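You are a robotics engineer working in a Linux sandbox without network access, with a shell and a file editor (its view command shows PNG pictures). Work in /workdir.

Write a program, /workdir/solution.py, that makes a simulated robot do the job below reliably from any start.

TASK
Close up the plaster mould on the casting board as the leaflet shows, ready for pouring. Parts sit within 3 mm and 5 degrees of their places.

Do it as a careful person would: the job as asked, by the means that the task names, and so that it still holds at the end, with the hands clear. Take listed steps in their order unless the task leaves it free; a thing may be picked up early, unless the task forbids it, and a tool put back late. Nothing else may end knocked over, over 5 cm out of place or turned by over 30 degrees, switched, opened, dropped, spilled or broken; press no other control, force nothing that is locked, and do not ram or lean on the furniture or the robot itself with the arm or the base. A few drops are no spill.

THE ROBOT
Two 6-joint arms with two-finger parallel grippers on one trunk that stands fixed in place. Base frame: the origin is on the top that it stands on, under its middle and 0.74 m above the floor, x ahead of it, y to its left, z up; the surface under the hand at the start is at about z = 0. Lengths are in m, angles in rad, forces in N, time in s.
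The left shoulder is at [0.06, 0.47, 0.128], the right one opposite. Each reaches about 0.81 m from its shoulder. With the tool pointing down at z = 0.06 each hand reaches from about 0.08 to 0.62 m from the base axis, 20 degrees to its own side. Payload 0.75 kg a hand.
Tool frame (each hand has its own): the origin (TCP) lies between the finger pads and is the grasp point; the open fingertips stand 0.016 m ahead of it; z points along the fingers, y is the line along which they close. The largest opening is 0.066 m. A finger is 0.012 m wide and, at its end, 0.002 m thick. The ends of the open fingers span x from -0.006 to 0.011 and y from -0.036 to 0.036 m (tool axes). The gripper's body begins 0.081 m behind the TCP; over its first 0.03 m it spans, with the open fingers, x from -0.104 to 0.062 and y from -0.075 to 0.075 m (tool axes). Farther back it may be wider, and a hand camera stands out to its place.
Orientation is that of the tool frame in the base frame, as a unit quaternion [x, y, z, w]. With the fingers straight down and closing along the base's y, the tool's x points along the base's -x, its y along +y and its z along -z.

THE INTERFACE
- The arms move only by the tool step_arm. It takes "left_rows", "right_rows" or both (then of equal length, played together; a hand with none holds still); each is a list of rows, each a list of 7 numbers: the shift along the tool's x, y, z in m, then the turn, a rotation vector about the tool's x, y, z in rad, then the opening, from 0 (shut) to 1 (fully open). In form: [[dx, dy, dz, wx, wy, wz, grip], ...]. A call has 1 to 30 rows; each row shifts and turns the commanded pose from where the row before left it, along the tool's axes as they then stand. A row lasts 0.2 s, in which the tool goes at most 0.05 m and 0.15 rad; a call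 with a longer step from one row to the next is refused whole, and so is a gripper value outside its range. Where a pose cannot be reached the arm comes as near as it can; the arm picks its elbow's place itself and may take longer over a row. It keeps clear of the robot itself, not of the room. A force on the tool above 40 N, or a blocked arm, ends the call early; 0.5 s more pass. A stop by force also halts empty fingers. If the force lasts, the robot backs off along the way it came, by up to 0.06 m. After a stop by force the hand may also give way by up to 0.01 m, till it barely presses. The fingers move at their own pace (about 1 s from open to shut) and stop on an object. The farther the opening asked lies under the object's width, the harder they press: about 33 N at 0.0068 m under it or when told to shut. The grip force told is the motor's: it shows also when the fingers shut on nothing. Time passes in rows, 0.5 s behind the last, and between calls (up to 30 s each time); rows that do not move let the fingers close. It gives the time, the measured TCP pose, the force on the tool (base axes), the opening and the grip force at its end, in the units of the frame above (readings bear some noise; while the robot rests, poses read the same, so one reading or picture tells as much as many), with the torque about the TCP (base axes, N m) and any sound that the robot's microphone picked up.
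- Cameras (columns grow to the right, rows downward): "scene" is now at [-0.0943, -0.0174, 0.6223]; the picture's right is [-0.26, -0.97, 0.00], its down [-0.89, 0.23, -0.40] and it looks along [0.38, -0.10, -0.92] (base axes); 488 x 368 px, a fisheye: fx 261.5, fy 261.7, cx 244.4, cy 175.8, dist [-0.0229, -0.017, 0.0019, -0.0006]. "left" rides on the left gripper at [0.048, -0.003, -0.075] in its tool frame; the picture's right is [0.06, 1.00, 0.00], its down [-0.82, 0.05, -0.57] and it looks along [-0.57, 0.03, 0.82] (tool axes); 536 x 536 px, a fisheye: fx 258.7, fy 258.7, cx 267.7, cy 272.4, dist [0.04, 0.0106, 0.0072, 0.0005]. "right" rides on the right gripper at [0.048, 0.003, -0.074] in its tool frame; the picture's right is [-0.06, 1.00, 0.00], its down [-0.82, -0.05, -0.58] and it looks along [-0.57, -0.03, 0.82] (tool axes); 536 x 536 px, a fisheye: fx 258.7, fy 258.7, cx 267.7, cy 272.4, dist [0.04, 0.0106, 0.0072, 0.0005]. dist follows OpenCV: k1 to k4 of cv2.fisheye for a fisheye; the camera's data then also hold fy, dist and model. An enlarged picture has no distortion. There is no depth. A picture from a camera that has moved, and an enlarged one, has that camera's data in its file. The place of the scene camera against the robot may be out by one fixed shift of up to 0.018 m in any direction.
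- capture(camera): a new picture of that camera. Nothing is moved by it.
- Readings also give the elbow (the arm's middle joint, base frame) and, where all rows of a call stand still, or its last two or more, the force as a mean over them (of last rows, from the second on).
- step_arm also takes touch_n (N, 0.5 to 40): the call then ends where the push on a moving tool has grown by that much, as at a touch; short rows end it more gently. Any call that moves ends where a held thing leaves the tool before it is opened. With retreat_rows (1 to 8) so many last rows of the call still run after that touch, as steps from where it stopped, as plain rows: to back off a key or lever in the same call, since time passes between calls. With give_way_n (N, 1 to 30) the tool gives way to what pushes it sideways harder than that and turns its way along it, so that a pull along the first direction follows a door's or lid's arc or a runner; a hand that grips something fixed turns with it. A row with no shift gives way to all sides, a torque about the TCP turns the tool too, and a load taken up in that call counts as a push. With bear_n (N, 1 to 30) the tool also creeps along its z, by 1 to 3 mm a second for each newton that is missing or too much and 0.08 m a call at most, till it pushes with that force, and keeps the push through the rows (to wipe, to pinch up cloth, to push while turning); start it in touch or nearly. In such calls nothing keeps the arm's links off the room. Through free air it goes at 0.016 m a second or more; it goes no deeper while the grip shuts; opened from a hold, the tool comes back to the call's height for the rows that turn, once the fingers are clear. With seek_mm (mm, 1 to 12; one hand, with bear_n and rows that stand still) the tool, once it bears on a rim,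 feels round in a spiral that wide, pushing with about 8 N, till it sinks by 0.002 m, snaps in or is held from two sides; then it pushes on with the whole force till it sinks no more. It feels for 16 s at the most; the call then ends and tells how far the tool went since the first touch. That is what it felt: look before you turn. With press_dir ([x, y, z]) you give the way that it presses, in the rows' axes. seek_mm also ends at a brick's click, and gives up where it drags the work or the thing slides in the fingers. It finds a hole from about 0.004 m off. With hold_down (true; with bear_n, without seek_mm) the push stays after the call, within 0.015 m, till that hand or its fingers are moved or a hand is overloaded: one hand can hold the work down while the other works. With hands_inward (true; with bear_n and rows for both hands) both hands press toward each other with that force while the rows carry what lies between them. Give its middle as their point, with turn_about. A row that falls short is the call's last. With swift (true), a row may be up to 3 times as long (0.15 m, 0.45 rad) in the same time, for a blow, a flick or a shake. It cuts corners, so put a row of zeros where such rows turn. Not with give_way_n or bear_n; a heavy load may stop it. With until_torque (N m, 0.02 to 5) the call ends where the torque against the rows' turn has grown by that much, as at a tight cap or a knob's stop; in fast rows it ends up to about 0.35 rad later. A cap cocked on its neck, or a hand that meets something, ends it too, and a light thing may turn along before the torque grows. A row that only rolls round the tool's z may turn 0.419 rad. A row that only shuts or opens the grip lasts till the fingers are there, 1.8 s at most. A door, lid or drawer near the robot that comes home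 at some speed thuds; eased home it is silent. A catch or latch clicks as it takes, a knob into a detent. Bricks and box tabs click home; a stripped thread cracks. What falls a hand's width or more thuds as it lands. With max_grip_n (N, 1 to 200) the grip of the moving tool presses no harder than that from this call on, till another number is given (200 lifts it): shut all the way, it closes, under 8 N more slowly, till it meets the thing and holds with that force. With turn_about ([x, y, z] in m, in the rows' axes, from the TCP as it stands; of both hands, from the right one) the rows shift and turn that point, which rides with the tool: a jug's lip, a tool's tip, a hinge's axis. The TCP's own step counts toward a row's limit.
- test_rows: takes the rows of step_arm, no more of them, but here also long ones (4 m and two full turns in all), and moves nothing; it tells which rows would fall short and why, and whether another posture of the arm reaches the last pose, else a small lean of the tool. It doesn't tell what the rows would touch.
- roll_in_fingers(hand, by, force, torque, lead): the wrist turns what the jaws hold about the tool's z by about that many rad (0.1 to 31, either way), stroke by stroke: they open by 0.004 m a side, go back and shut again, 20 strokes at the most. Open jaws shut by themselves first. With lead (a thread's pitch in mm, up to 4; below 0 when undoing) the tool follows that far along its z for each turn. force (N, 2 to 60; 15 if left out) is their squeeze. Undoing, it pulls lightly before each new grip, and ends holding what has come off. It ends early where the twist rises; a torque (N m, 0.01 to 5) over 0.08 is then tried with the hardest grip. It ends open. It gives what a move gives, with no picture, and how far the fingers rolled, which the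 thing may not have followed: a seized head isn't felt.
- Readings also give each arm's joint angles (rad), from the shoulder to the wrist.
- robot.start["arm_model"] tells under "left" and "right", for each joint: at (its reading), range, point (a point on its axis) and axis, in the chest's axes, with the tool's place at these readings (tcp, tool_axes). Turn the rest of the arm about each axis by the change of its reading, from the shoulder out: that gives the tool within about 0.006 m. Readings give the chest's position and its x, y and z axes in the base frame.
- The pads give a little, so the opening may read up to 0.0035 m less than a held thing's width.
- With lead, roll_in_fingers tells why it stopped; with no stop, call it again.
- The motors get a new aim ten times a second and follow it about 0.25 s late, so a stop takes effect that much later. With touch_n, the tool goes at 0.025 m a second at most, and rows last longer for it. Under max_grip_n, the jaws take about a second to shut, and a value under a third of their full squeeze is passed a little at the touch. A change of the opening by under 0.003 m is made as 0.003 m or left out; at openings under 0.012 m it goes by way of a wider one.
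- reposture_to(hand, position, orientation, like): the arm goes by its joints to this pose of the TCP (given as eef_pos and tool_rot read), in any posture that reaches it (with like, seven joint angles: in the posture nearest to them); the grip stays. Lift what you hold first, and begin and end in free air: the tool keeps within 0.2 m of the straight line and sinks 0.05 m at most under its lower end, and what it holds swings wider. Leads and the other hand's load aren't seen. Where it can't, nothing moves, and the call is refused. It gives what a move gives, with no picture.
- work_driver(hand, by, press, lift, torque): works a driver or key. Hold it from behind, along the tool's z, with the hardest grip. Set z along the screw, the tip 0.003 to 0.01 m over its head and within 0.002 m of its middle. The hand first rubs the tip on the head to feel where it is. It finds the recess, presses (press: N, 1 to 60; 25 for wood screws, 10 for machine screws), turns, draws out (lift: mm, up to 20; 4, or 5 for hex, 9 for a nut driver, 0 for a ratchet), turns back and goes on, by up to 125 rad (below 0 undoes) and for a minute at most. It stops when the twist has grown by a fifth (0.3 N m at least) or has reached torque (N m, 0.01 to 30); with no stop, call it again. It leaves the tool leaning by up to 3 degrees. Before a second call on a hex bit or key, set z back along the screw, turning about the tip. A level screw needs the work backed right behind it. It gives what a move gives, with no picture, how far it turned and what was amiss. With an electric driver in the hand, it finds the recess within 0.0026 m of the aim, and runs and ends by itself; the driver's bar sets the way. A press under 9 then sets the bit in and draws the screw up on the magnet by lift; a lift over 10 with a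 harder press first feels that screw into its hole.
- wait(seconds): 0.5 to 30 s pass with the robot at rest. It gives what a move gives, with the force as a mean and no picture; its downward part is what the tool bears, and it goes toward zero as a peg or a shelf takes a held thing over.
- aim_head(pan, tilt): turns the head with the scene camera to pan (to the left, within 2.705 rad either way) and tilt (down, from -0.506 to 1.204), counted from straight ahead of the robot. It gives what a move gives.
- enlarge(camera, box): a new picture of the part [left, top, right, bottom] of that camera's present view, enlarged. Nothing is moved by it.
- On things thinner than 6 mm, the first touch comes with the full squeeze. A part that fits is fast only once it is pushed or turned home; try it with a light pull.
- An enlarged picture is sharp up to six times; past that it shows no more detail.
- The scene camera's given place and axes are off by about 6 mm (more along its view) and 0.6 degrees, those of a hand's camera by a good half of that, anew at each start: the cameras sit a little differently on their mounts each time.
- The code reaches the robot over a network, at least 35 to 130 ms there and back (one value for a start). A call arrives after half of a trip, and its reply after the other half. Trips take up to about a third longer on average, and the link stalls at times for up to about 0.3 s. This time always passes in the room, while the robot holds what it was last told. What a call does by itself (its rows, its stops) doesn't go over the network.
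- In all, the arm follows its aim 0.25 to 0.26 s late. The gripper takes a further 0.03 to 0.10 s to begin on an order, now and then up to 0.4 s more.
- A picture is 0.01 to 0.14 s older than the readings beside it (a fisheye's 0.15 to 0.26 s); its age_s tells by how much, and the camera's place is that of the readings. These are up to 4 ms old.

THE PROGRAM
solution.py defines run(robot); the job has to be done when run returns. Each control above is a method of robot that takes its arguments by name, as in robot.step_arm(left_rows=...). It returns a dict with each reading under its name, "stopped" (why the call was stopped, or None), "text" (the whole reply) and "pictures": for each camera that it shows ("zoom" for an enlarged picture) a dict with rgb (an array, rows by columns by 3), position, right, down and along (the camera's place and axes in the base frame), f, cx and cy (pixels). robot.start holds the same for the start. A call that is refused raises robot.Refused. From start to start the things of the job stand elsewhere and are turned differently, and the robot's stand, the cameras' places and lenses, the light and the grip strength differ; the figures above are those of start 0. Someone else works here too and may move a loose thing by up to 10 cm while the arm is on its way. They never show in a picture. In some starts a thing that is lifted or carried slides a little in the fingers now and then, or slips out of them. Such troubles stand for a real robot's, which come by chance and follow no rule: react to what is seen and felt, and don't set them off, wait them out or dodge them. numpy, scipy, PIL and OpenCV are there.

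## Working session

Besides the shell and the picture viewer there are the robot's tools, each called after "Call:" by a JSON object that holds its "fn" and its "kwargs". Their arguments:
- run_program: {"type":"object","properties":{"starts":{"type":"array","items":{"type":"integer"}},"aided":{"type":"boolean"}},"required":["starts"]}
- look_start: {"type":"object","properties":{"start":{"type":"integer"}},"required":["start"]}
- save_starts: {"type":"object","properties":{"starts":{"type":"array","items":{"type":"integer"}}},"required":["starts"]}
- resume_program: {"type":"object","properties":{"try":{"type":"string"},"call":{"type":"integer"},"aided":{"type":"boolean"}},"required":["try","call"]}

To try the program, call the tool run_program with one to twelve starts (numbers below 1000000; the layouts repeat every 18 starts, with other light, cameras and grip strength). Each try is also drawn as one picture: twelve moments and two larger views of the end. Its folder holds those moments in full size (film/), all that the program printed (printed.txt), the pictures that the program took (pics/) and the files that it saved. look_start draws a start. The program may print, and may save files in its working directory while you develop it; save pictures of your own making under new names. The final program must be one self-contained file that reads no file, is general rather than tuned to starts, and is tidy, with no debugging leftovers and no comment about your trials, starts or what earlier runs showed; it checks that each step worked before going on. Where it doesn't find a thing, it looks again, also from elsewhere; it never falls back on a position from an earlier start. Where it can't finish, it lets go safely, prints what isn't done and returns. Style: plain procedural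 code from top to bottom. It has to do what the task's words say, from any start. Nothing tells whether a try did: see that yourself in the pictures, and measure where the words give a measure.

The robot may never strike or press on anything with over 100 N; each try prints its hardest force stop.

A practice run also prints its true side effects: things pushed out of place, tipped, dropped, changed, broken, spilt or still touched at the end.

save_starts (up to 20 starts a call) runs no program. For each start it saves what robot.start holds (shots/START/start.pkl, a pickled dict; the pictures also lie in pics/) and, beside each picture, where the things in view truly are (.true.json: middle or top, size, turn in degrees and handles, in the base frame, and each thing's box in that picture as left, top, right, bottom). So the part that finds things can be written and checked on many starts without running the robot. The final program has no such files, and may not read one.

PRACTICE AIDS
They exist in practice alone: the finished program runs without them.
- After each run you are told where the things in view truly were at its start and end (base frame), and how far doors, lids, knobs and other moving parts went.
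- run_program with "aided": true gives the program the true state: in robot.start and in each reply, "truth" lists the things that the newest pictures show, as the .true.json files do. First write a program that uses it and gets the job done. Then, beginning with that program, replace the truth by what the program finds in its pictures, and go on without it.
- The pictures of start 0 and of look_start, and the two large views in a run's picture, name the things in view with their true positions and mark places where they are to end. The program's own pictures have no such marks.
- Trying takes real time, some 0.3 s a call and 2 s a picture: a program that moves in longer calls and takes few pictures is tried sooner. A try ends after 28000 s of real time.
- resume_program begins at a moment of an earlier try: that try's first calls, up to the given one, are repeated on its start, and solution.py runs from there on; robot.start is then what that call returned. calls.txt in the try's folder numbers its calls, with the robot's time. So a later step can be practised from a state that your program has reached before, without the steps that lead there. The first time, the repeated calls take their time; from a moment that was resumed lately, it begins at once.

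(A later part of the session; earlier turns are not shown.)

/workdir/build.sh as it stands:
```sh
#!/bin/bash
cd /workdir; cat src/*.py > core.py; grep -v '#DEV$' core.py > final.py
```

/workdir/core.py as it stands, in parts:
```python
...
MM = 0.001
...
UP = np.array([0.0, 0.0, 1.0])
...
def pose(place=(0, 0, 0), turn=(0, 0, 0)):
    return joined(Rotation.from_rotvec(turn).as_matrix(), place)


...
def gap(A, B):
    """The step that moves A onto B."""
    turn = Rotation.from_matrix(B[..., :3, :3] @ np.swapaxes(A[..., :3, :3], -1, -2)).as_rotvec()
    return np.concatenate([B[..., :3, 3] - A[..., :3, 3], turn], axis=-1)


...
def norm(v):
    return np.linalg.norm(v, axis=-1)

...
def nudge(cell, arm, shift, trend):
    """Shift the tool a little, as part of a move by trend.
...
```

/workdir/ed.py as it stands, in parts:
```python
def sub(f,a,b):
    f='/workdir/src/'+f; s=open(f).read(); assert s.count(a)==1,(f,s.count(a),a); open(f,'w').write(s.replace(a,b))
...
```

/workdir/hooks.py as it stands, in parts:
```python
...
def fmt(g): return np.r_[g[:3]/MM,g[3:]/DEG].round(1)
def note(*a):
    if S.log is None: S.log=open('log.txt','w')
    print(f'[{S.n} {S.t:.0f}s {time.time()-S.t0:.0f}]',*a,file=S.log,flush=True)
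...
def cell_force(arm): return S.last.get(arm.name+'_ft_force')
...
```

```bash
cd /workdir; cat src/50_look.py src/60_plan.py
```

```text
# ---------------------------------------------------------------- the head camera

LEVEL = np.array([3.6 * MM, 0.2 * DEG])      # how far off in height and tilt a thing that stands on the table may seem
UNSURE = np.array([12 * MM, 0.6 * DEG])
ASKEW = np.array([10 * MM, 8 * DEG])


def bodies_of(cell, names):
    return [(shape_of(name), cell.things[name]) for name in names]


def others_of(cell, names):
    return bodies_of(cell, [name for name in cell.things if name not in (*names, "stand", "leaflet")])


def middle_of(name, T):
    return carried(T, shape_of(name).middle)


def overview(cell):
    view = make_view(cell.robot.capture(camera="scene")["pictures"]["scene"])
    view.camera, view.place = "scene", cell.head_error @ view.read
    view.table = table_colour(view)
    return view


def close_up(cell, whole, spot, reach):
    """An enlarged view of what lies round this spot."""
    pixels = project(whole, spot + reach * np.r_[whole.place[:3, :2].T, -whole.place[:3, :2].T])
    box = np.clip([pixels.min(axis=0), pixels.max(axis=0)], 0, whole.rgb.shape[1::-1])
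    view = make_view(cell.robot.enlarge(camera=whole.camera, box=[int(b) for b in box.ravel()])["pictures"]["zoom"])
    view.place, view.table = whole.place @ inverse(whole.read) @ view.read, whole.table
    return view


def blobs(cell, whole, colour):
    """Middles of the patches of this colour on the table that no known thing accounts for, large ones first."""
    step = 3 * MM
    table = np.dstack([*np.mgrid[-0.06:0.6:step, -0.58:0.58:step]])
    table = np.dstack([table, np.full(table.shape[:2], 0.015)])
    free, pixels = colour_map(whole, colour).copy(), project(whole, table)
    for name, T in cell.things.items():
        if name != "stand" and (name == "leaflet" or colour == "white" and shape_of(name).colour in ("white", "wood")):
            corners = project(whole, carried(T, shape_of(name).edges[:, :3])).astype(np.int32)
            cv2.fillConvexPoly(free, cv2.convexHull(corners), 0)
    mask = ((sample(free, pixels) > 0.5) & in_picture(whole, pixels)).astype(np.uint8)
    _, _, sizes, middles = cv2.connectedComponentsWithStats(cv2.morphologyEx(mask, cv2.MORPH_OPEN, np.ones((2, 2))))
    return [table[round(middles[k, 1]), round(middles[k, 0])] for k in 1 + np.argsort(-sizes[1:, 4])
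            if sizes[k, 4] * step ** 2 > 7e-4]


def rough_pose(view, shape, stance, spot, reach, hiders):
    """The place near the spot and the yaw at which the shape, in this stance, looks most like the view."""
    shifts = np.c_[np.mgrid[-1:1:17j, -1:1:17j].reshape(2, -1).T * reach, np.zeros(17 * 17)]
    turns, best, most = np.tile(np.eye(3), (len(shifts), 1, 1)), None, -1
    for yaw in np.arange(0, 360, 12) * DEG if shape.round and abs(stance[2, 2]) < 0.5 else shape.yaws:
        T = upright(*spot[:2], 0, yaw) @ stance
        edges = outline(view, [(shape, T)], hiders)
        if len(edges) >= 10:
            patches = [(shape.colour, carried(T, shape.skin[:60]))]
            merit = likeness(view, edges[::1 + len(edges) // 100], patches, turns, shifts, 4)
            if merit.max() > most:
                best, most = pose(shifts[merit.argmax()]) @ T, merit.max()
    return best


def recognise(cell, view, name, spot, reach, freedom, stance=None):
    """How well the named thing explains the view near the spot (0 to 1), and in what pose."""
    shape, hiders = shape_of(name), others_of(cell, [name])
    T = rough_pose(view, shape, shape.stances[0][0] if stance is None else stance, spot, reach, hiders)
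    if T is None:
        return 0, None
    spread = np.r_[[reach / 8] * 2, freedom[[0, 1, 1]], 5 * DEG]
    fit = locate([view], [(shape, T)], hiders, middle_of(name, T), spread, tries=3 if freedom is ASKEW else 1)
    T = fit.motion @ T
    note("recognise", name, middle_of(name, T), T[2, :3].round(2), round(fit.share, 2), fit.hits, round(colour_share(view, shape, T, hiders), 2))  #DEV
    return fit.share * min(1, colour_share(view, shape, T, hiders) / 0.6), T


def grounded(name, T):
    """The pose, raised if it reaches into the table."""
    return raised(T, max(0, -carried(T, shape_of(name).edges[:, :3])[:, 2].min()))


def find_board(cell):
    """Find the board, and take the head camera's height and tilt from how it looks."""
    for pan, tilt in ((0.0, 1.2), (0.3, 1.15), (-0.3, 1.15)):
        cell.robot.aim_head(pan=pan, tilt=tilt)
        cell.robot.wait(seconds=0.5)
        whole = overview(cell)
        for spot in blobs(cell, whole, "wood")[:3]:
            merit, T = recognise(cell, close_up(cell, whole, spot, 0.16), "board", spot, 0.04, UNSURE)
            if merit > 0.6:
                cell.things["board"] = upright(*T[:2, 3], 0, yaw_of(T))
                cell.head_error = cell.things["board"] @ inverse(T) @ cell.head_error
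                return
    raise Setback("the casting board is not to be seen")


def find_leaflet(cell):
    whole = overview(cell)
    for spot in blobs(cell, whole, "white")[:2]:
        merit, T = recognise(cell, whole, "leaflet", spot, 0.12, UNSURE)
        if merit > 0.3:
            cell.things["leaflet"] = upright(*T[:2, 3], 0, yaw_of(T))
            return


def still_there(cell, whole, name):
    shape, T, hiders = shape_of(name), cell.things[name], others_of(cell, [name])
    fit = locate([whole], [(shape, T)], hiders, carried(T, shape.middle), np.r_[[3 * MM] * 3, [DEG] * 3], search=False)
    note("still", name, round(fit.share, 2), fit.hits, round(colour_share(whole, shape, T, hiders), 2), fmt(fit.step))  #DEV
    return fit.share * min(1, colour_share(whole, shape, T, hiders) / 0.6) > 0.45 and norm(fit.step[:2]) < 4 * MM


def find_standing(cell, whole, names):
    """Look over the table for these things, standing the right way up."""
    refused = []
    for colour in ("red", "green", "white"):
        while True:
            missing = [name for name in names if name not in cell.things and shape_of(name).colour == colour]
            spots = [s for s in blobs(cell, whole, colour) if all(norm(s - other) > 0.015 for other in refused)]
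            if not missing or not spots:
                break
            view = close_up(cell, whole, spots[0], 0.1)
            kinds = {kind_of(name): name for name in reversed(missing)}
            found = [(*recognise(cell, view, name, spots[0], 0.036, LEVEL), name) for name in kinds.values()]
            merit, T, name = max(found, key=lambda one: one[0])
            if merit > 0.6:
                cell.things[name] = upright(*T[:2, 3], 0, yaw_of(T))
            else:
                refused.append(spots[0])


def find_fallen(cell, whole, name):
    """Look for a part that has got away, from where it last was outward, however it may lie."""
    shape, last, found = shape_of(name), middle_of(name, cell.lost[name]) * [1, 1, 0], []
    spots = sorted(blobs(cell, whole, shape.colour), key=lambda spot: norm(spot - last))[:3]
    for spot in [*spots[:1], last, *spots[1:]]:
        if not in_picture(whole, project(whole, spot)):
            continue
        view = close_up(cell, whole, spot + 0.03 * UP, 0.13)
        on_mould = len(cell.seated) > 1 and norm(spot - cell.things["board"][:3, 3]) < 0.1
        for turns, stances in enumerate(shape.stances):
            for stance in stances:
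                for height, freedom in [(0, LEVEL), (0.01, ASKEW)] + [(0.09, ASKEW)] * int(on_mould):
                    merit, T = recognise(cell, view, name, spot, 0.04, freedom, raised(stance, height))
                    found.append((merit - 0.04 * turns - 0.06 * (freedom is ASKEW), T))
        if max(merit for merit, _ in found) > 0.7:
            break
    merit, T = max(found, key=lambda one: one[0], default=(0, None))
    note("FALLEN", name, round(merit, 2), None if T is None else (middle_of(name, T), T[2, :3].round(2)))  #DEV
    if merit > 0.5:
        cell.things[name] = grounded(name, T)
        del cell.lost[name]


def find_things(cell, whole, names):
    find_standing(cell, whole, [name for name in names if name not in cell.lost])
    for name in names:
        if name in cell.lost:
            find_fallen(cell, whole, name)


# ---------------------------------------------------------------- the hand cameras

def look(cell, arm):
    take_readings(arm, cell.robot.wait(seconds=0.5))
    view = make_view(cell.robot.capture(camera=arm.name)["pictures"][arm.name])
    view.camera, view.place, view.table = arm.name, eye_at(arm, arm.q, arm.errors), arm.table
    view.fingers = (finger_shape(arm.width), tool_of(arm))
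    if arm.held:
        cell.things[arm.held] = tool_of(arm) @ arm.grip
    return view


def sight(cell, view, names, shift, turn, pivot=None, tries=1):
    """Fit the named things to a hand's view as one group, allowing about this much shift and turn."""
    bodies = bodies_of(cell, names)
    pivot = carried(bodies[0][1], bodies[0][0].middle) if pivot is None else pivot
    spread = np.r_[np.ones(3) * shift, np.ones(3) * turn]
    if len(names) == 1 and bodies[0][0].round and abs(bodies[0][1][2, 2]) > 0.9:
        spread[5] = 1e-5
    fit = locate([view], bodies, [*others_of(cell, names), view.fingers], pivot, spread, tries=tries)
    show(cell, view, names, fit)  #DEV
    return fit


def sight_part(cell, view, name, shift, turn):
    """Fit one part to a hand's view, with a wider search where it is not as expected."""
    fit = sight(cell, view, [name], shift, turn, tries=2)
    if fit.share < 0.7:
        wide = sight(cell, view, [name], 8 * MM, 10 * DEG, tries=4)
        return wide if wide.share > fit.share + 0.12 else fit
    return fit


def sight_fingertips(cell, arm, opening):
    """Where the camera sits on the hand, from how the fingertips look, and the weights of that sighting."""
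    set_opening(cell, arm, opening)
    arm.table = table_colour(look(cell, arm))
    view = make_view(cell.robot.enlarge(camera=arm.name, box=[140, 180, 400, 440])["pictures"]["zoom"])
    view.place = arm.mount
    fit = locate([view], [(fingertip_shape(arm.width), np.eye(4))], [], arm.mount[:3, 3], ERROR_SIZES[12:], tries=4)
    note("fingertips", round(fit.share, 2), fmt(gap(arm.mount, inverse(fit.motion) @ arm.mount)))  #DEV
    return inverse(fit.motion) @ arm.mount, weights_of(fit.known, 0.3 * MM, 0.15 * DEG) * (fit.share > 0.7)


def weights_of(known, shift, turn):
    """Weights for the misfit of a sighting, which is trusted no better than to this shift and turn."""
    return np.linalg.cholesky(inverse(inverse(known) + np.diag([shift ** 2] * 3 + [turn ** 2] * 3))).T


def viewpoints(cell, arm, spot, count):
    """Safe tool poses, as unlike as can be, from which the hand's camera sees the spot."""
    rng = np.random.default_rng(1)
    places = cell.things["board"][:3, 3] + rng.uniform((-0.03, -0.03, 0.15), (0.15, 0.3, 0.21), (3000, 3)) * [1, arm.side, 1]
    leans = Rotation.from_rotvec(rng.uniform(-0.5, 0.5, (3000, 3)) * [1, 1, 0]).as_matrix()
    poses = joined(leans @ about(2, rng.uniform(-np.pi, np.pi, 3000)) @ FINGERS_DOWN, places)
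    ray = (inverse(poses @ arm.mount) @ np.r_[spot, 1])[:, :3]
    ray /= norm(ray)[:, None]
    poses = poses[(joint_room(arm, joints_for(arm, poses)) > 0.12) & (ray[:, 2] > 0.85) & (ray[:, 1] < 0.05)]
    poses = poses[np.minimum(*clearances(cell, arm, poses, FULL_OPENING)) > 0.045]
    if len(poses) < count:
        return poses
    q = joints_for(arm, poses) * [3, 2, 2, 1.5, 1.5, 0.5]
    chosen = [np.argmin(norm(poses[:, :3, 3] - spot))]
    while len(chosen) < count:
        chosen.append(np.argmax(norm(q[:, None] - q[chosen]).min(axis=1)))
    return poses[[chosen[0], *sorted(chosen[1:], key=lambda k: q[k, 5])]]


def measure_arm(cell, arm):
    """Work out the arm's errors from how the fingertips and the board look to its camera."""
    mounts = [sight_fingertips(cell, arm, opening) for opening in (FULL_OPENING / 2, FULL_OPENING)]
    angles, eyes, weights = [], [], []

    def misfit(errors):
        seen = np.array(weights) @ gap(np.array(eyes), eye_at(arm, np.array(angles), errors))[..., None]
        on_hand = [weight @ gap(mount, moved(arm.mount, errors[12:])) for mount, weight in mounts]
        return np.concatenate([errors / ERROR_SIZES, *on_hand, seen.ravel()])
    for T in viewpoints(cell, arm, cell.things["board"][:3, 3], 9):
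        travel(cell, arm, T, 0.035, 0.014)
        view = look(cell, arm)
        doubt = 1 if len(eyes) < 3 else 0.4
        fit = sight(cell, view, ["board"], 15 * MM * doubt, 3 * DEG * doubt, view.place[:3, 3], tries=3)
        if fit.share > 0.6 and fit.hits > 100:
            angles.append(arm.q)
            eyes.append(inverse(fit.motion) @ view.place)
            weights.append(weights_of(fit.known, 0.4 * MM, 0.12 * DEG))
            arm.errors = least_squares(misfit, arm.errors, x_scale=ERROR_SIZES, loss="soft_l1", f_scale=2).x
    note("errors", arm.name, fmt(arm.errors[:6]), (arm.errors[6:12] / DEG).round(2), fmt(arm.errors[12:]), misfit(arm.errors)[18:].std().round(2))  #DEV
    if len(eyes) < 5:
        raise Setback(f"the {arm.name} hand's camera does not make out the board")
    arm.measured = True


def search_with_hands(cell, name):
    """Look for a part that the head camera does not make out: from over the table, first on the side where it was."""
    last = middle_of(name, cell.lost[name]) if name in cell.lost else np.zeros(3)
    for arm in sorted(cell.arms, key=lambda arm: -arm.side * last[1]):
        spots = [last] * (name in cell.lost and arm.side * last[1] > -0.1) + [(x, 0.27 * arm.side, 0) for x in (0.06, 0.26)]
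        for T in (T for spot in spots for T in viewpoints(cell, arm, np.array(spot), 2)):
            if name not in cell.things:
                travel(cell, arm, T, 0.035, 0.014)
                find_things(cell, look(cell, arm), [name])
        park(cell, arm)


# ---------------------------------------------------------------- where parts go and how to hold them

PARTS = ("foot", "left half", "right half", "frame", "collar", "sieve")
BOARD_TOP = 12 * MM
SEAT_HEIGHTS = {"foot": 0, "half": 0, "frame": 40, "collar": 72, "sieve": 90}     # mm over the board's top
SEAT_DEPTHS = {"foot": 9.4, "half": 9.4, "frame": 38, "collar": 6, "sieve": 8}      # mm that it sinks into its guide
RUN_IN = 0.03           # a half comes down between the rails this far out, then slides in over the foot piece
STAND_OFF = 0.055
HOVER = 0.022
OVER_ENTRY = 0.003


def make_holds(kind, *families):
    """Tool poses on a part. A family gives the stance, the opening, the spot pinched with the lowest fingertip's
    height (mm), the directions of closing, the leans about that direction (degrees) and how much it is disliked."""
    holds = []
    for turns, opening, (x, y, tip), headings, leans, cost in families:
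        for heading in np.array(headings) * DEG:
            for lean in np.array(leans) * DEG:
                turn = about(2, heading) @ about(1, lean) @ FINGERS_DOWN
                pinch = np.array([x, y, tip + 7 * np.cos(lean) + 5.5 * abs(np.sin(lean))])
                T = inverse(SHAPES[kind].stances[turns][0]) @ joined(turn, (pinch - turn @ [2.5, 0, 9]) * MM)
                room = SHAPES[kind].off(carried(T, HAND_POINTS + opening * MM * HAND_SIDES)).min()
                if room > MM:
                    dislike = cost + 1.2 * lean ** 2 + 0.1 * (lean < 0) + max(0, 1 - room / (3 * MM))
                    holds.append((T, opening * MM, abs(lean), dislike))
    return SimpleNamespace(**dict(zip(("poses", "openings", "leans", "costs"), map(np.array, zip(*holds)))))


def across(tip, tip_upside_down):
    """Holds that span a round part."""
    return [(0, 66, (0, 0, tip), ALL_ROUND, LEANS, 0), (2, 66, (0, 0, tip_upside_down), ALL_ROUND[::2], (-45, 0, 45), 1)]


def by_the_wall(radius, tip):
    """Holds with one finger inside a ring, for where there is no room to span it."""
    return [(0, 26, (-radius * np.sin(a * DEG), radius * np.cos(a * DEG), tip), (a, a + 180), LEANS[3:-3], 1.5)
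            for a in ALL_ROUND]


ALL_ROUND, LEANS = range(0, 360, 15), (-52, -45, -37, -28, -18, -9, 0, 9, 18, 28, 37, 45, 52)
HOLDS = {
    "foot": make_holds("foot", *across(3.5, 6)),
    "collar": make_holds("collar", *across(10, 3.5), *by_the_wall(23.7, 13)),
    "sieve": make_holds("sieve", *across(13, 6), *by_the_wall(24.5, 20)),
    "half": make_holds("half", (0, 52, (8.5, 0, 60), (90, 270), range(-24, 25, 4), 0),
                       *[(0, 52, (-3, y, 52), (90, 270), range(-60, 61, 6), 1) for y in (-35, 35)],
                       *[(1, 38, (6, y, 32), (0, 180), LEANS, 2) for y in (-33, 33)],
                       (2, 58, (18.2, 0, 37), (90, 270), LEANS, 0)),
    "frame": make_holds("frame", *[(0, 42, (x, 0, 2.5), (0, 180), range(-56, 57, 4), 0) for x in (-61, 61)],
                        *[(0, 32, (0, y, 2.5), (0, 180), LEANS, 0.3) for y in (-49.6, 49.6)],
                        *[(0, 32, (x, y, 2.5), (90, 270), LEANS, 0.5) for x in (-41.6, 41.6) for y in (-28, 28)]),
}


def seats_for(cell, name):
    """All poses in which the part sits right, on the parts that are already there."""
    kind, below = kind_of(name), [cell.things["board"]]
    if kind in ("frame", "collar"):
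        below = [cell.things[f"{side} half"] @ upright(0, 0, 0, -yaw * DEG) for side, yaw in (("left", 90), ("right", -90))]
    elif kind == "sieve":
        below = [cell.things["collar"]]
    yaws = np.array({"left half": [90], "right half": [-90], "frame": [90, -90]}.get(name, ALL_ROUND)) * DEG
    middle = np.mean(below, axis=0)
    return upright(*middle[:2, 3], BOARD_TOP + SEAT_HEIGHTS[kind] * MM, yaw_of(middle) + yaws)


def way_in(name):
    """From a seat to where the part's way into it begins."""
    return pose((RUN_IN * (kind_of(name) == "half"), 0, SEAT_DEPTHS[kind_of(name)] * MM))


def holds_for(arm, name):
    if arm.held == name:
        return SimpleNamespace(poses=inverse(arm.grip)[None], openings=np.array([arm.span]), costs=np.zeros(1))
    return HOLDS[kind_of(name)]


def merits(cell, arm, name, places, lead=np.eye(4), wanted=True):
    """How good each hold is with the part at each of these places; minus infinity where it cannot be used."""
    holds = holds_for(arm, name)
    at, over = (T[:, None] @ holds.poses for T in (places, raised(places @ lead, HOVER)))
    merit, able = np.full(at.shape[:2], -np.inf), np.ones(at.shape[:2], bool) & wanted
    stages = [at, backed(at, STAND_OFF / 2), backed(at, STAND_OFF), over]
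    room = np.zeros(able.shape)
    room[able] = np.min([joint_room(arm, joints_at(arm, T[able])) for T in stages], axis=0)
    able &= room > 0.022
    if able.any():
        openings = np.broadcast_to(holds.openings, able.shape)[able]
        firm, loose = np.min([clearances(cell, arm, T[able], openings, [name]) for T in stages], axis=0)
        good = np.minimum(room[able] / 0.11, 1) + np.minimum(loose / 0.02, 1)
        for mishap in cell.mishaps:
            apart = gap(mishap, at[able])
            good -= 0.5 * ((norm(apart[:, :3]) < 0.07) & (norm(apart[:, 3:]) < 20 * DEG))
        merit[able] = np.where((firm > 0.5 * MM) & (loose > 4 * MM), good, -np.inf)
    return merit - holds.costs


def make_move(arm, name, hold, place, merit):
    holds = HOLDS[kind_of(name)]
    return SimpleNamespace(arm=arm, name=name, hold=holds.poses[hold], opening=holds.openings[hold], place=place,
                           merit=merit)


def direct_move(cell, name):
    """The best way to take the part from where it is to its seat in one go."""
    seats, moves = seats_for(cell, name), []
    for arm in cell.arms:
        here = merits(cell, arm, name, cell.things[name][None])
        total = here + merits(cell, arm, name, seats, way_in(name), np.isfinite(here))
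        seat, hold = np.unravel_index(total.argmax(), total.shape)
        moves.append(make_move(arm, name, hold, seats[seat], total.max()))
    return max(moves, key=lambda move: move.merit)


def free_spots(cell, name):
    """Spots on the table with room for the part whichever way it lies, the nearest first."""
    shape = shape_of(name)
    spots = np.mgrid[0.1:0.37:0.03, -0.39:0.4:0.03, 0:1].reshape(3, -1).T
    reach = norm(shape.skin - shape.middle).max()
    rim = spots[:, None] + np.vstack([arc(r / MM, 5)[:, :3] for r in (reach, reach / 2)])
    room = np.min([shape_of(other).off(carried(inverse(T), rim)).min(axis=1)
                   for other, T in cell.things.items() if other != name], axis=0)
    spots = spots[room > 0.008]
    return spots[np.argsort(norm(spots - cell.things[name][:3, 3]))]


def ways_to_lie(name, turns):
    """The part's poses over the origin that are this many quarter turns from upright."""
    shape = shape_of(name)
    spins = upright(0, 0, 0, np.arange(0, 360, 30 if shape.round and turns == 1 else 360) * DEG)
    return (upright(0, 0, 0, np.arange(0, 360, 24) * DEG)[:, None, None] @ shape.stances[turns][:, None] @ spins).reshape(-1, 4, 4)


def move_aside(cell, name, turns, away_from=None):
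    """The best way to lay the part elsewhere, this many turns from upright, where it can be held as its next move needs."""
    holds, best = HOLDS[kind_of(name)], make_move(None, name, 0, None, -np.inf)
    here = [merits(cell, arm, name, cell.things[name][None]) for arm in cell.arms]
    if not np.isfinite(here).any():
        return best
    if turns:
        there = [np.where((holds.leans > 40 * DEG) & ((holds.poses[:, 2, 2] < -0.5) == (turns == 1)), 0, -np.inf)] * 2
    elif away_from is None:
        there = [merits(cell, arm, name, seats_for(cell, name), way_in(name)).max(axis=0) for arm in cell.arms]
    else:
        there = [np.zeros(len(holds.poses))] * 2
    spots = [spot for spot in free_spots(cell, name) if away_from is None or norm(spot - away_from) > 0.17]
    for count, spot in enumerate(spots):
        if count >= 16 and np.isfinite(best.merit):
            break
        places = pose(spot) @ ways_to_lie(name, turns)
        unlike = places[:1] if shape_of(name).round and turns != 1 else places
        onward = np.max([b + merits(cell, arm, name, unlike, wanted=np.isfinite(b)) for arm, b in zip(cell.arms, there)],
                        axis=(0, 2))
        for arm, a in zip(cell.arms, here):
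            wanted = np.isfinite(onward)[:, None] & (a > a.max() - (2 if turns_to_right(name, cell.things[name]) else 1))
            total = a + merits(cell, arm, name, places, wanted=wanted) + onward[:, None]
            total -= 2 * norm(spot - cell.things[name][:3, 3])
            place, hold = np.unravel_index(total.argmax(), total.shape)
            if total.max() > best.merit:
                best = make_move(arm, name, hold, places[place], total.max())
    return best


def resting_place(cell, arm):
    """A place on the table nearby where the arm can put down what it holds, upright if it can."""
    for turns in range(len(shape_of(arm.held).stances)):
        for spot in free_spots(cell, arm.held)[:40]:
            places = pose(spot) @ ways_to_lie(arm.held, turns)
            merit = merits(cell, arm, arm.held, places)[:, 0]
            if merit.max() > 1.4:
                return places[merit.argmax()]
    raise Setback(f"there is no room to put the {arm.held} down")


def in_the_way(cell, name):
    """The loose parts that keep every hold off this one."""
    middle, rest = cell.things[name][:3, 3], SimpleNamespace(**{**vars(cell), "things": dict(cell.things)})
    near = [other for other in PARTS if other in cell.things and other not in (name, *cell.seated)
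            and norm(cell.things[other][:3, 3] - middle) < 0.17]
    near.sort(key=lambda other: norm(cell.things[other][:3, 3] - middle))
    for count, other in enumerate(near):
        del rest.things[other]
        if any(np.isfinite(merits(rest, arm, name, cell.things[name][None])).any() for arm in cell.arms):
            return near[count::-1]
    return []


def ways_round(cell, name):
    """Moves that help where the part cannot go straight to its seat, the likely ones first."""
    turns = turns_to_right(name, cell.things[name])
    yield move_aside(cell, name, max(turns - 1, 0))
    if turns:
        yield move_aside(cell, name, turns)
    for other in in_the_way(cell, name):
        yield move_aside(cell, other, turns_to_right(other, cell.things[other]), cell.things[name][:3, 3])


def next_move(cell):
    """What to move next, and whether to its seat: the part whose turn it is, or one that is in its way."""
    name = PARTS[len(cell.seated)]
    move = direct_move(cell, name)
    if move.merit > 1:
        return move, True
    for aside in ways_round(cell, name):
        if np.isfinite(move.merit) and aside.merit < move.merit + 3.5:
            return move, True
        if np.isfinite(aside.merit):
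            return aside, False
    raise Setback(f"the {name} is out of reach")
```

```bash
cd /workdir; cat src/70_handle.py src/90_run.py
```

```text
# ---------------------------------------------------------------- taking and placing

def take(cell, move):
    """Pick the part up with the move's hold, looking at it on the way in."""
    arm, name = move.arm, move.name
    set_opening(cell, arm, move.opening)
    travel(cell, arm, backed(cell.things[name] @ move.hold, STAND_OFF))
    for back, doubt in ((STAND_OFF, 6 * MM), (STAND_OFF / 2, 2 * MM)):
        fit = sight_part(cell, look(cell, arm), name, [doubt, doubt, 3 * MM], np.array([0.7, 0.7, 4]) * DEG)
        if fit.share < 0.5:
            cell.lost[name] = cell.things[name]
            raise Setback(f"the {name} is not where it was")
        cell.things[name] = fit.motion @ cell.things[name]
        truth_note(cell, name)  #DEV
        goal = cell.things[name] @ move.hold
        if norm(fit.step[:3]) > 3 * doubt or norm(fit.step[3:]) > 12 * DEG or joint_room(arm, joints_at(arm, goal)) < 0.01:
            raise Setback(f"the {name} does not lie as it seemed to")
        if ease(cell, arm, backed(goal, back), backed(goal, back - STAND_OFF / 2), 5 * MM) > 3 * MM:
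            raise Setback(f"the fingers met something on the way to the {name}")
    set_opening(cell, arm, 0)
    note("gripped", name, arm.width, fmt(gap(tool_of(arm), cell.things[name] @ move.hold)))  #DEV
    arm.held, arm.grip, arm.span, arm.fumbles = name, inverse(tool_of(arm)) @ cell.things[name], move.opening, 0
    if arm.width < SHUT:
        raise Setback(f"the fingers shut beside the {name}")
    lift(cell, arm)
    if not sight_load(cell, arm, look(cell, arm)):
        raise Setback(f"the {name} does not show in the fingers as it should")


def lift(cell, arm):
    """Raise the held part off whatever it stands on or in."""
    go_straight(cell, arm, raised(tool_of(arm), 0.012), 0.004)
    for _ in range(5):
        go_straight(cell, arm, raised(tool_of(arm), 0.012), 0.006)
        if clearances(cell, arm, tool_of(arm)[None], arm.width, grip=arm.grip)[0] > 4 * MM:
            break


def sight_load(cell, arm, view):
    """See how the part sits in the fingers now; tells whether it was made out."""
    fit = sight_part(cell, view, arm.held, 3 * MM, (1 if shape_of(arm.held).round else 3) * DEG)
    note("chi", round(fit.step @ fit.known @ fit.step, 1))  #DEV
    if fit.share > 0.45 and fit.step @ fit.known @ fit.step > 9:
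        cell.things[arm.held] = fit.motion @ cell.things[arm.held]
        arm.grip = inverse(tool_of(arm)) @ cell.things[arm.held]
    truth_note(cell, arm.held)  #DEV
    return fit.share > 0.45


def sight_mould(cell, view, anchors):
    """Set the view right by the anchors and measure the seated parts anew. Gives how all seemed shifted to this arm."""
    fit = sight(cell, view, anchors, 2 * MM, 0.4 * DEG, view.fingers[1][:3, 3])
    if fit.share < 0.45:
        raise Setback("the mould does not look as it should")
    back = inverse(fit.motion)
    view.place, view.fingers = back @ view.place, (view.fingers[0], back @ view.fingers[1])
    for name in cell.seated:
        own = sight(cell, view, [name], 1.5 * MM, 1 * DEG)
        if own.share > 0.6 and own.hits > 80:
            cell.things[name] = own.motion @ cell.things[name]
        note("inspect", name, fmt(gap(cell.things["board"], cell.things[name])))  #DEV
    return fit.motion


def let_go(cell, arm):
    relax(cell, arm)
    arm.held, arm.grip = None, None
    set_opening(cell, arm, min(arm.width + 0.012, arm.span))
    set_opening(cell, arm, arm.span)
    go_straight(cell, arm, backed(tool_of(arm), STAND_OFF), 0.006)


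def put_on_table(cell, arm, place):
    travel(cell, arm, raised(place, HOVER) @ inverse(arm.grip))
    sight_load(cell, arm, look(cell, arm))
    if ease(cell, arm, raised(place, HOVER), raised(place, 5 * MM), 4 * MM) < 2 * MM:
        ease(cell, arm, raised(place, 5 * MM), raised(place, 0.5 * MM), 2 * MM, steer=False)
    let_go(cell, arm)


def put_straight_down(cell, arm):
    here = cell.things[arm.held]
    ease(cell, arm, here, grounded(arm.held, raised(here, -1)), 4 * MM)
    let_go(cell, arm)


def glide(arm, entry, height):
    """A pose on the way down to the entry. It slants a little, so that the shoulder keeps swinging one way."""
    outward = arm.side * np.cross(UP, entry[:3, 3] - arm.shoulder)
    return pose(height * UP + 0.12 * (height - OVER_ENTRY) * outward / norm(outward)) @ entry


def line_up(cell, arm, seat):
    """Bring the held part down to just over its entry, by sight. Gives the seat as this arm sees it."""
    for first, last, stride in ((HOVER, HOVER / 2, 3 * MM), (HOVER / 2, OVER_ENTRY, 1.7 * MM)):
        view = look(cell, arm)
        if not sight_load(cell, arm, view):
            raise Setback(f"the {arm.held} has shifted in the fingers")
        seats = sight_mould(cell, view, ["board", *cell.seated]) @ seats_for(cell, arm.held)
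        seat = seats[norm(gap(seat, seats)[:, 3:]).argmin()]
        entry = seat @ way_in(arm.held)
        ease(cell, arm, glide(arm, entry, first), glide(arm, entry, last), stride)
    return seat


def insert(cell, arm, seat):
    """Take the held part along its guide from just over the entry to the seat; tells whether it got there."""
    entry = seat @ way_in(arm.held)
    inside = raised(entry, -3.5 * MM)
    if ease(cell, arm, raised(entry, OVER_ENTRY), inside, 1.5 * MM, give_up=3 * MM) > 0.8 * MM:
        return False
    if kind_of(arm.held) != "half":
        return ease(cell, arm, inside, raised(seat, 0.7 * MM), 2.5 * MM, steer=False) < 2.3 * MM
    skim = raised(entry, 3 * MM - SEAT_DEPTHS["half"] * MM)
    return (ease(cell, arm, inside, skim, 1.5 * MM) < 2 * MM
            and ease(cell, arm, skim, raised(seat, 1.5 * MM), 2.5 * MM) < 1.6 * MM)


def put_in_seat(cell, arm, seat):
    travel(cell, arm, glide(arm, seat @ way_in(arm.held), HOVER) @ inverse(arm.grip))
    for allowed in np.array([1.2, 1.2, 1.5, 1.5, 2, 3]) * MM:
        seat = line_up(cell, arm, seat)
        entry = seat @ way_in(arm.held)
        off = norm(gap(cell.things[arm.held], entry)[:2])
        note("LINED", arm.held, fmt(gap(entry, cell.things[arm.held])))  #DEV
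        truth_note(cell, arm.held)  #DEV
        if off < allowed and insert(cell, arm, seat):
            return let_go(cell, arm)
        note("BLOCKED" if off < allowed else "OFF")  #DEV
        relax(cell, arm)
        go_straight(cell, arm, raised(tool_of(arm), entry[2, 3] + HOVER - cell.things[arm.held][2, 3]), 4 * MM)
        go_straight(cell, arm, glide(arm, entry, HOVER) @ inverse(arm.grip), 6 * MM)
    raise Setback(f"the {arm.held} does not go in")


def sits_right(cell, name):
    T, seats = cell.things[name], seats_for(cell, name)
    turn = tilt_of(T) if shape_of(name).round else norm(gap(T, seats)[:, 3:]).min()
    aside = norm((T - cell.things["board"])[:2, 3])
    note("sits", name, round(aside / MM, 1), round((T - seats[0])[2, 3] / MM, 1), round(turn / DEG, 1))  #DEV
    return aside < (2.1 if kind_of(name) == "half" else 2.6) * MM and abs(T - seats[0])[2, 3] < 2.8 * MM and turn < 3.5 * DEG


def inspect(cell, arm, name):
    """Measure against the board where the parts of the mould are, the new one with them; tells whether it sits."""
    for T in (None, *viewpoints(cell, arm, cell.things[name][:3, 3], 3)):
        if T is not None:
            travel(cell, arm, T, 0.03, 0.01)
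        view = look(cell, arm)
        sight_mould(cell, view, ["board"])
        fit = sight_part(cell, view, name, 2 * MM, 1.5 * DEG)
        if fit.share > 0.6:
            cell.things[name] = fit.motion @ cell.things[name]
            note("placed", name, fmt(gap(cell.things["board"], cell.things[name])))  #DEV
            truth_note(cell, name)  #DEV
            return sits_right(cell, name)
    cell.lost[name] = cell.things[name]
    return False


# ---------------------------------------------------------------- the job

def clear_the_view(cell):
    """Take both hands out to their own sides, the outer one first."""
    for arm in sorted(cell.arms, key=lambda arm: -arm.side * tool_of(arm)[1, 3]):
        here = tool_of(arm)
        go_straight(cell, arm, joined(here[:3, :3], (min(here[0, 3], 0.29), here[1, 3], max(here[2, 3], 0.25))), 0.02)
        park(cell, arm)


def free_the_hand(cell, arm):
    """Whatever state the hand is in: put down what it holds, and park it."""
    if arm.parked:
        return
    take_readings(arm, cell.robot.wait(seconds=1.0))
    if arm.held and arm.width < SHUT:
        print(f"The {arm.held} is not in the fingers.")
        note("EMPTY", arm.width)  #DEV
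        cell.lost[arm.held], arm.held, arm.grip = cell.things[arm.held], None, None
    if arm.held:
        arm.fumbles += 1
        if arm.fumbles > 2:
            put_straight_down(cell, arm)
        else:
            lift(cell, arm)
            put_on_table(cell, arm, resting_place(cell, arm))
    elif np.minimum(*clearances(cell, arm, tool_of(arm)[None], arm.width)) < 0.012:
        go_straight(cell, arm, backed(tool_of(arm), STAND_OFF), 0.006)
    park(cell, arm)


def survey(cell):
    """Bring the places of all loose things up to date."""
    if "board" not in cell.things:
        clear_the_view(cell)
        find_board(cell)
        find_leaflet(cell)
    while 1 < len(cell.seated) < 4 and not all(sits_right(cell, name) for name in cell.seated[1:]):
        cell.seated.pop()
    whole, names = overview(cell), (*PARTS[len(cell.seated):], "beaker")
    for name in names:
        if name in cell.things and (name in cell.lost or not still_there(cell, whole, name)):
            cell.lost[name] = cell.things.pop(name)
    find_things(cell, whole, names)
    halves = [name for name in ("left half", "right half") if name in cell.things and name not in cell.seated]
    cell.things.update(zip(halves, sorted((cell.things[name] for name in halves), key=lambda T: -T[1, 3])))


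def advance(cell):
    """Do the next thing that the job needs."""
    for arm in cell.arms:
        if not arm.measured:
            measure_arm(cell, arm)
            cell.things["stand"] = pose(arm.errors[:3])
            return
    checkpoint(cell, PARTS[len(cell.seated)])  #DEV
    name = PARTS[len(cell.seated)]
    if name not in cell.things:
        search_with_hands(cell, name)
    if name not in cell.things:
        raise Setback(f"the {name} is not to be seen")
    move, to_seat = next_move(cell)
    note("PLAN", move.name, to_seat, move.arm.name, round(move.merit, 2), fmt(gap(pose(turn=(np.pi, 0, 0)), move.hold)), move.place[:2, 3], move.place[2, :3].round(1))  #DEV
    take(cell, move)
    if not to_seat:
        return put_on_table(cell, move.arm, move.place)
    put_in_seat(cell, move.arm, move.place)
    if not inspect(cell, move.arm, name):
        raise Setback(f"the {name} does not sit right")
    cell.seated.append(name)


def run(robot):
    robot = spy(robot)  #DEV
    cell = SimpleNamespace(robot=robot, things={"stand": np.eye(4)}, lost={}, seated=[], mishaps=[], head_error=np.eye(4),
                           arms=[make_arm(robot.start, "left", 1), make_arm(robot.start, "right", -1)])
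    cell = restored(cell)  #DEV
    for _ in range(45):
        try:
            if "board" in cell.things:
                for arm in cell.arms:
                    free_the_hand(cell, arm)
            if len(cell.seated) == len(PARTS) or len(cell.mishaps) > 12:
                break
            survey(cell)
            advance(cell)
        except (Setback, robot.Refused) as trouble:
            print(f"Setback: {trouble}.")
            note("SETBACK", trouble)  #DEV
            cell.mishaps.append(tool_of(min(cell.arms, key=lambda arm: arm.parked)))
    missing = PARTS[len(cell.seated):]
    print(f"Not done: {', '.join(missing)} not in place." if missing else "The mould is closed up.")
```

```bash
cd /workdir; cat hooks.py; cat exp_w.py; cat res.sh summ.sh; cat ed.py; ls runs | tail -30
```

```text
# development hooks: logging, overlays, truth
import core, time, pickle, os, cv2, numpy as np
from PIL import Image
from core import *
np.set_printoptions(precision=4,suppress=True,linewidth=200)
S=SimpleNamespace(t=0,n=0,truth={},log=None,pics=0,t0=time.time(),cell=None,saved=[],cam='left',width=.066,resume=None,patch=None)
def fmt(g): return np.r_[g[:3]/MM,g[3:]/DEG].round(1)
def note(*a):
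    if S.log is None: S.log=open('log.txt','w')
    print(f'[{S.n} {S.t:.0f}s {time.time()-S.t0:.0f}]',*a,file=S.log,flush=True)
def draw(view,bodies,hiders=(),col=(255,0,255),im=None):
    im=np.clip(view.rgb,0,255).astype('u1').copy() if im is None else im
    for u in project(view,outline(view,bodies,hiders)[:,:3]): cv2.circle(im,tuple(int(round(a*8)) for a in u),5,col,-1,cv2.LINE_AA,3)
    return im
def show(cell,view,names,fit):
    S.pics+=1
    note('sight',S.pics,names,round(fit.share,2),fit.hits,fmt(fit.step),'col',round(float(colour_share(view,shape_of(names[0]),fit.motion@cell.things[names[0]],[*others_of(cell,names),view.fingers])),2))
    im=draw(view,[(s,fit.motion@T) for s,T in bodies_of(cell,names)],[*others_of(cell,names),view.fingers])
    cv2.putText(im,f'{S.pics} {names[0]} {fit.share:.2f}',(4,18),0,.6,(255,255,0),2)
    with open('sights.pkl','ab') as f: pickle.dump(dict(k=S.pics,n=S.n,cam=S.cam,place=view.place,names=names,things=dict(cell.things),tool=view.fingers[1],width=S.last.get(S.cam+'_width',S.width),motion=fit.motion,share=fit.share,truth=S.truth,table=view.table),f)
    os.makedirs('ov',exist_ok=True); Image.fromarray(im).save(f'ov/{S.pics:03d}.jpg',quality=88)
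class Spy:
    def __init__(s,robot): s.r=robot; s.start=pickle.load(open('/workdir/shots/0/start.pkl','rb')) if S.resume else robot.start; s.Refused=robot.Refused; s.keep(robot.start)
    def keep(s,r):
        S.t=r.get('time_s',S.t)
        if r.get('truth'): S.truth=r['truth']
        S.last=r
    def __getattr__(s,k):
        f=getattr(s.r,k)
        def g(**kw):
            r=f(**kw); S.n+=1; s.keep(r); S.cam=kw.get('camera',S.cam)
            for l in r.get('text','').split('\n'):
                if any(w in l for w in ('sound','thud','click','heard','crack')): note('SOUND',l)
            return r
        return g
def true_pose(name,near):
    k=name.split()[-1]; best=None
    for t in S.truth:
        if k in t['name'].split():
            T=upright(*t['centre'][:2],t['foot_top_z'][0],t['yaw']*DEG)@pose((-SHAPES[k].middle[0],0,0))
            if k=='leaflet': T=upright(*t['centre'][:2],0,(t['yaw']+90)*DEG)@pose((-.091,0,0))
            if best is None or norm(T[:3,3]-near[:3,3])<norm(best[0][:3,3]-near[:3,3]): best=(T,t['tilt'])
    return best
def truth_note(cell,name):
    b=true_pose(name,cell.things[name])
    if b: note('truth',name,b[0][:3,3],round(yaw_of(b[0])/DEG),'tilt',b[1],'err',fmt(gap(b[0],cell.things[name])))
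core.note=note; core.fmt=fmt; core.show=show; core.truth_note=truth_note
def cell_force(arm): return S.last.get(arm.name+'_ft_force')
core.cell_force=cell_force
def trace(arm,start,goal):
    with open('trace.txt','a') as f: print(S.n,arm.side,int(bool(arm.held)),*np.r_[start,goal,arm.aim,arm.q,arm.slack].round(5),file=f)
core.trace=trace
def checkpoint(cell,tag):
    r=cell.robot; cell.robot=None
    pickle.dump((cell,S.n),open(f'cp_{S.n}_{tag.replace(" ","_")}.pkl','wb')); cell.robot=r
def restored(cell):
    if S.resume:
        r=cell.robot; cell,S.n=pickle.load(open(S.resume,'rb')); cell.robot=r
        cell.__dict__.setdefault('lost',{})
        for a in cell.arms: a.__dict__.setdefault('fumbles',0)
        if S.patch: S.patch(cell)
    return cell
core.checkpoint=checkpoint; core.restored=restored; core.spy=Spy
import sys; sys.path.insert(0,'/workdir')
from hooks import *
import core
S.resume='/workdir/'+open('/workdir/tmp/cp.txt').read().strip()
def wig(cell,arm,entry):
    top=cell.things[arm.held][2,3]
    t=np.cross(UP,entry[:3,3]-arm.shoulder); t/=norm(t); r=np.cross(t,UP)
    for k,(a,b) in enumerate([(1,0),(-1,0),(-1,0),(1,0),(0,1),(0,-1),(0,-1),(0,1)]):
        sh=(a*t+b*r)*1.2*MM
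        nudge(cell,arm,sh,3*sh)
        note('  wig',k,fmt(gap(entry,cell.things[arm.held])),cell_force(arm))
        if cell.things[arm.held][2,3]<top-1.0*MM: return True
    return False
def pis(cell,arm,seat):
    travel(cell,arm,glide(arm,seat@way_in(arm.held),HOVER)@inverse(arm.grip))
    for off in [(0,0),(1,0),(-1,0),(0,1),(0,-1),(0,0),(.7,.7),(-.7,-.7)]:
        o=pose(np.r_[off,0]*MM)
        sf=core.seats_for; core.seats_for=lambda c,n: o@sf(c,n)
        seat=line_up(cell,arm,seat); core.seats_for=sf
        entry=seat@way_in(arm.held); e0=inverse(o)@entry
        at=fmt(gap(e0,cell.things[arm.held]))
        short=ease(cell,arm,raised(entry,OVER_ENTRY),raised(entry,-3.5*MM),1.5*MM,give_up=3*MM)
        note('TRIAL',off,at,'->',fmt(gap(e0,cell.things[arm.held])),round(short*1000,1),cell_force(arm))
        if short>.8*MM:
            ok=wig(cell,arm,e0)
            short=ease(cell,arm,raised(entry,OVER_ENTRY),raised(entry,-5*MM),1.5*MM,steer=False,give_up=2*MM)
            note('TRIAL wig',ok,round(short*1000,1))
        relax(cell,arm)
        go_straight(cell,arm,raised(tool_of(arm),entry[2,3]+HOVER-cell.things[arm.held][2,3]),4*MM)
        go_straight(cell,arm,glide(arm,e0,HOVER)@inverse(arm.grip),6*MM)
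    raise SystemExit
core.put_in_seat=pis
_run=run
def run(robot):
    try: _run(robot)
    except SystemExit: pass
#!/bin/bash
# res.sh CHECKPOINT [patch python]: make solution.py resume from a checkpoint
cat /workdir/main_dev.py > /workdir/solution.py
echo "S.resume='/workdir/$1'" >> /workdir/solution.py
[ -n "$2" ] && printf '%s\n' "$2" >> /workdir/solution.py
true
#!/bin/bash
# short digest of runs: summ.sh runs/NNN_*
for d in "$@"; do echo "== $d"; grep -E "PLAN|LINED|SETBACK|BLOCKED|OFF|HALT|SOUND|sits|errors" $d/log.txt | cut -c1-170 | sed -E 's/ +/ /g'; done
def sub(f,a,b):
    f='/workdir/src/'+f; s=open(f).read(); assert s.count(a)==1,(f,s.count(a),a); open(f,'w').write(s.replace(a,b))
def between(f,a,b,new):
    """replace from the start of a up to the start of b"""
    f='/workdir/src/'+f; s=open(f).read(); i=s.index(a); j=s.index(b,i) if b else len(s); open(f,'w').write(s[:i]+new+s[j:])
011_start4
012_start0
012_start22
013_start4
014_start10
014_start22
014_start4
015_start4
016_start1
016_start2
019_start1
019_start2
019_start3
020_start1
021_start1
022_start1
023_start1
024_start1
024_start3
025_start0
025_start10
025_start11
025_start5
025_start6
025_start7
025_start8
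025_start9
026_start3
027_start3
028_start0
```

View /workdir/start0/pics/000_scene.png

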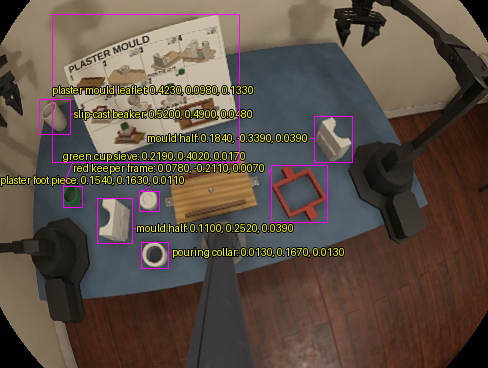

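```bash
cd /workdir; grep -E "TRIAL|wig" runs/028_start0/log.txt | cut -c1-170 | sed -E 's/ +/ /g'; cp -r src src_c5
python3 - <<'E'
from ed import *
sub('70_handle.py','''def insert(cell, arm, seat):''','''def wiggle(cell, arm):
    """Work a part that rests on the rim of its guide to and fro till it sinks; tells whether it did."""
    start = cell.things[arm.held][:3, 3]
    sideways = np.cross(UP, start - arm.shoulder) / norm((start - arm.shoulder)[:2])
    for way in (sideways, np.cross(sideways, UP)):
        for shift in np.outer((1, -1, -1, 1), 1.2 * MM * way):
            nudge(cell, arm, shift, 3 * shift)
            note("wiggle", fmt(gap(pose(start), pose(cell.things[arm.held][:3, 3]))), cell_force(arm))  #DEV
            if cell.things[arm.held][2, 3] < start[2] - MM:
                return True
    return False


def insert(cell, arm, seat):''')
sub('70_handle.py','''give_up=3 * MM) > 0.8 * MM:
        return False''','''give_up=3 * MM) > 0.8 * MM and not wiggle(cell, arm):
        return False''')
E
./build.sh; cp main_dev.py solution.py
```

```text
[371 465s 118] TRIAL (0, 0) [-0.2 0. 2.2 0.2 0.2 0. ] -> [ 1.2 1. -1. 0.4 0.1 0.1] 2.5 [0.7, -1.2, 8.4]
[372 466s 119] wig 0 [ 1.2 1.1 -1.1 0.5 -0. 0.1] [2.0, 1.4, 8.8]
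[373 467s 119] wig 1 [ 1.2 1.1 -1. 0.8 0.2 0.1] [-1.0, -0.1, 5.0]
[374 468s 120] wig 2 [ 0.3 0.2 -2.3 0.5 0.3 0.2] [-2.0, 1.0, 3.8]
[375 468s 120] TRIAL wig True 0.4
[400 492s 131] TRIAL (1, 0) [ 1.2 -1.8 1.6 -0.6 0.3 -0.3] -> [ 0.3 -0.1 -4.9 0.7 -0.4 0.5] -1.4 [-1.1, 3.2, 2.9]
[421 511s 142] TRIAL (-1, 0) [-1.7 0.3 2.9 0. -0.1 -0.2] -> [-0.4 0.1 -3.7 0.4 -0.5 -0.4] -0.2 [0.7, 2.1, 2.8]
[444 533s 153] TRIAL (0, 1) [-0.2 1. 2.6 0.1 -0.1 0.1] -> [ 0.6 1.5 -1.2 0.9 -0.2 -0.2] 2.3 [1.5, 1.1, 9.1]
[445 534s 153] wig 0 [ 0.6 1.4 -1.3 0.9 -0.2 -0.2] [0.3, -0.3, 6.6]
[446 534s 154] wig 1 [ 0.8 -0.2 -3.4 0.5 -0.1 -0. ] [-0.2, 0.8, 1.9]
[447 535s 154] TRIAL wig True -0.3
[469 556s 164] TRIAL (0, -1) [-0.4 -1.8 2.9 0.2 0.4 0.1] -> [ 0.1 -0.5 -3.7 0.4 0.2 0.1] -0.2 [-0.4, 2.9, 2.5]
[489 574s 173] TRIAL (0, 0) [-0.2 -0.6 3.2 -0.4 0.3 -0.3] -> [ 0.2 0.6 -4.3 -0.5 0.3 -0.4] -0.8 [-0.3, -0.1, 2.1]
[512 596s 183] TRIAL (0.7, 0.7) [ 0.6 0.5 2.2 -0.1 0. 0.1] -> [ 0.6 2.3 -1.5 0.2 0. 0.1] 2.0 [-0.9, -3.0, 8.4]
[513 597s 184] wig 0 [ 0.8 2.3 -1.3 0.4 0. 0. ] [0.4, -2.3, 9.1]
[514 598s 184] wig 1 [ 0.9 2.5 -1.4 0.6 -0.2 -0.1] [-0.4, -3.4, 10.3]
[515 598s 184] wig 2 [ 1.1 2.2 -1.6 0.6 -0.2 -0.1] [-0.7, -1.4, 8.3]
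[516 599s 185] wig 3 [ 0.6 1.2 -5. 0.1 -0. 0. ] [0.5, -0.4, 1.3]
[516 599s 185] TRIAL wig True -0.0
[538 620s 195] TRIAL (-0.7, -0.7) [-0.9 -1.5 1.7 -0.2 0.3 0.4] -> [-0.7 0.5 -1.2 0.4 0.1 0.3] 2.3 [-0.2, -0.5, 4.8]
[539 620s 195] wig 0 [-0.7 0.4 -1.5 0.4 0.1 0.3] [1.9, 0.8, 6.0]
[540 621s 196] wig 1 [-0.4 0.4 -2. 0.3 0.1 0.4] [-0.9, -1.7, 4.4]
[541 622s 196] wig 2 [ 0.2 -0.5 -2.6 0.4 0.2 0.3] [-0.3, 2.1, 2.3]
[543 624s 197] TRIAL wig True -0.5
```

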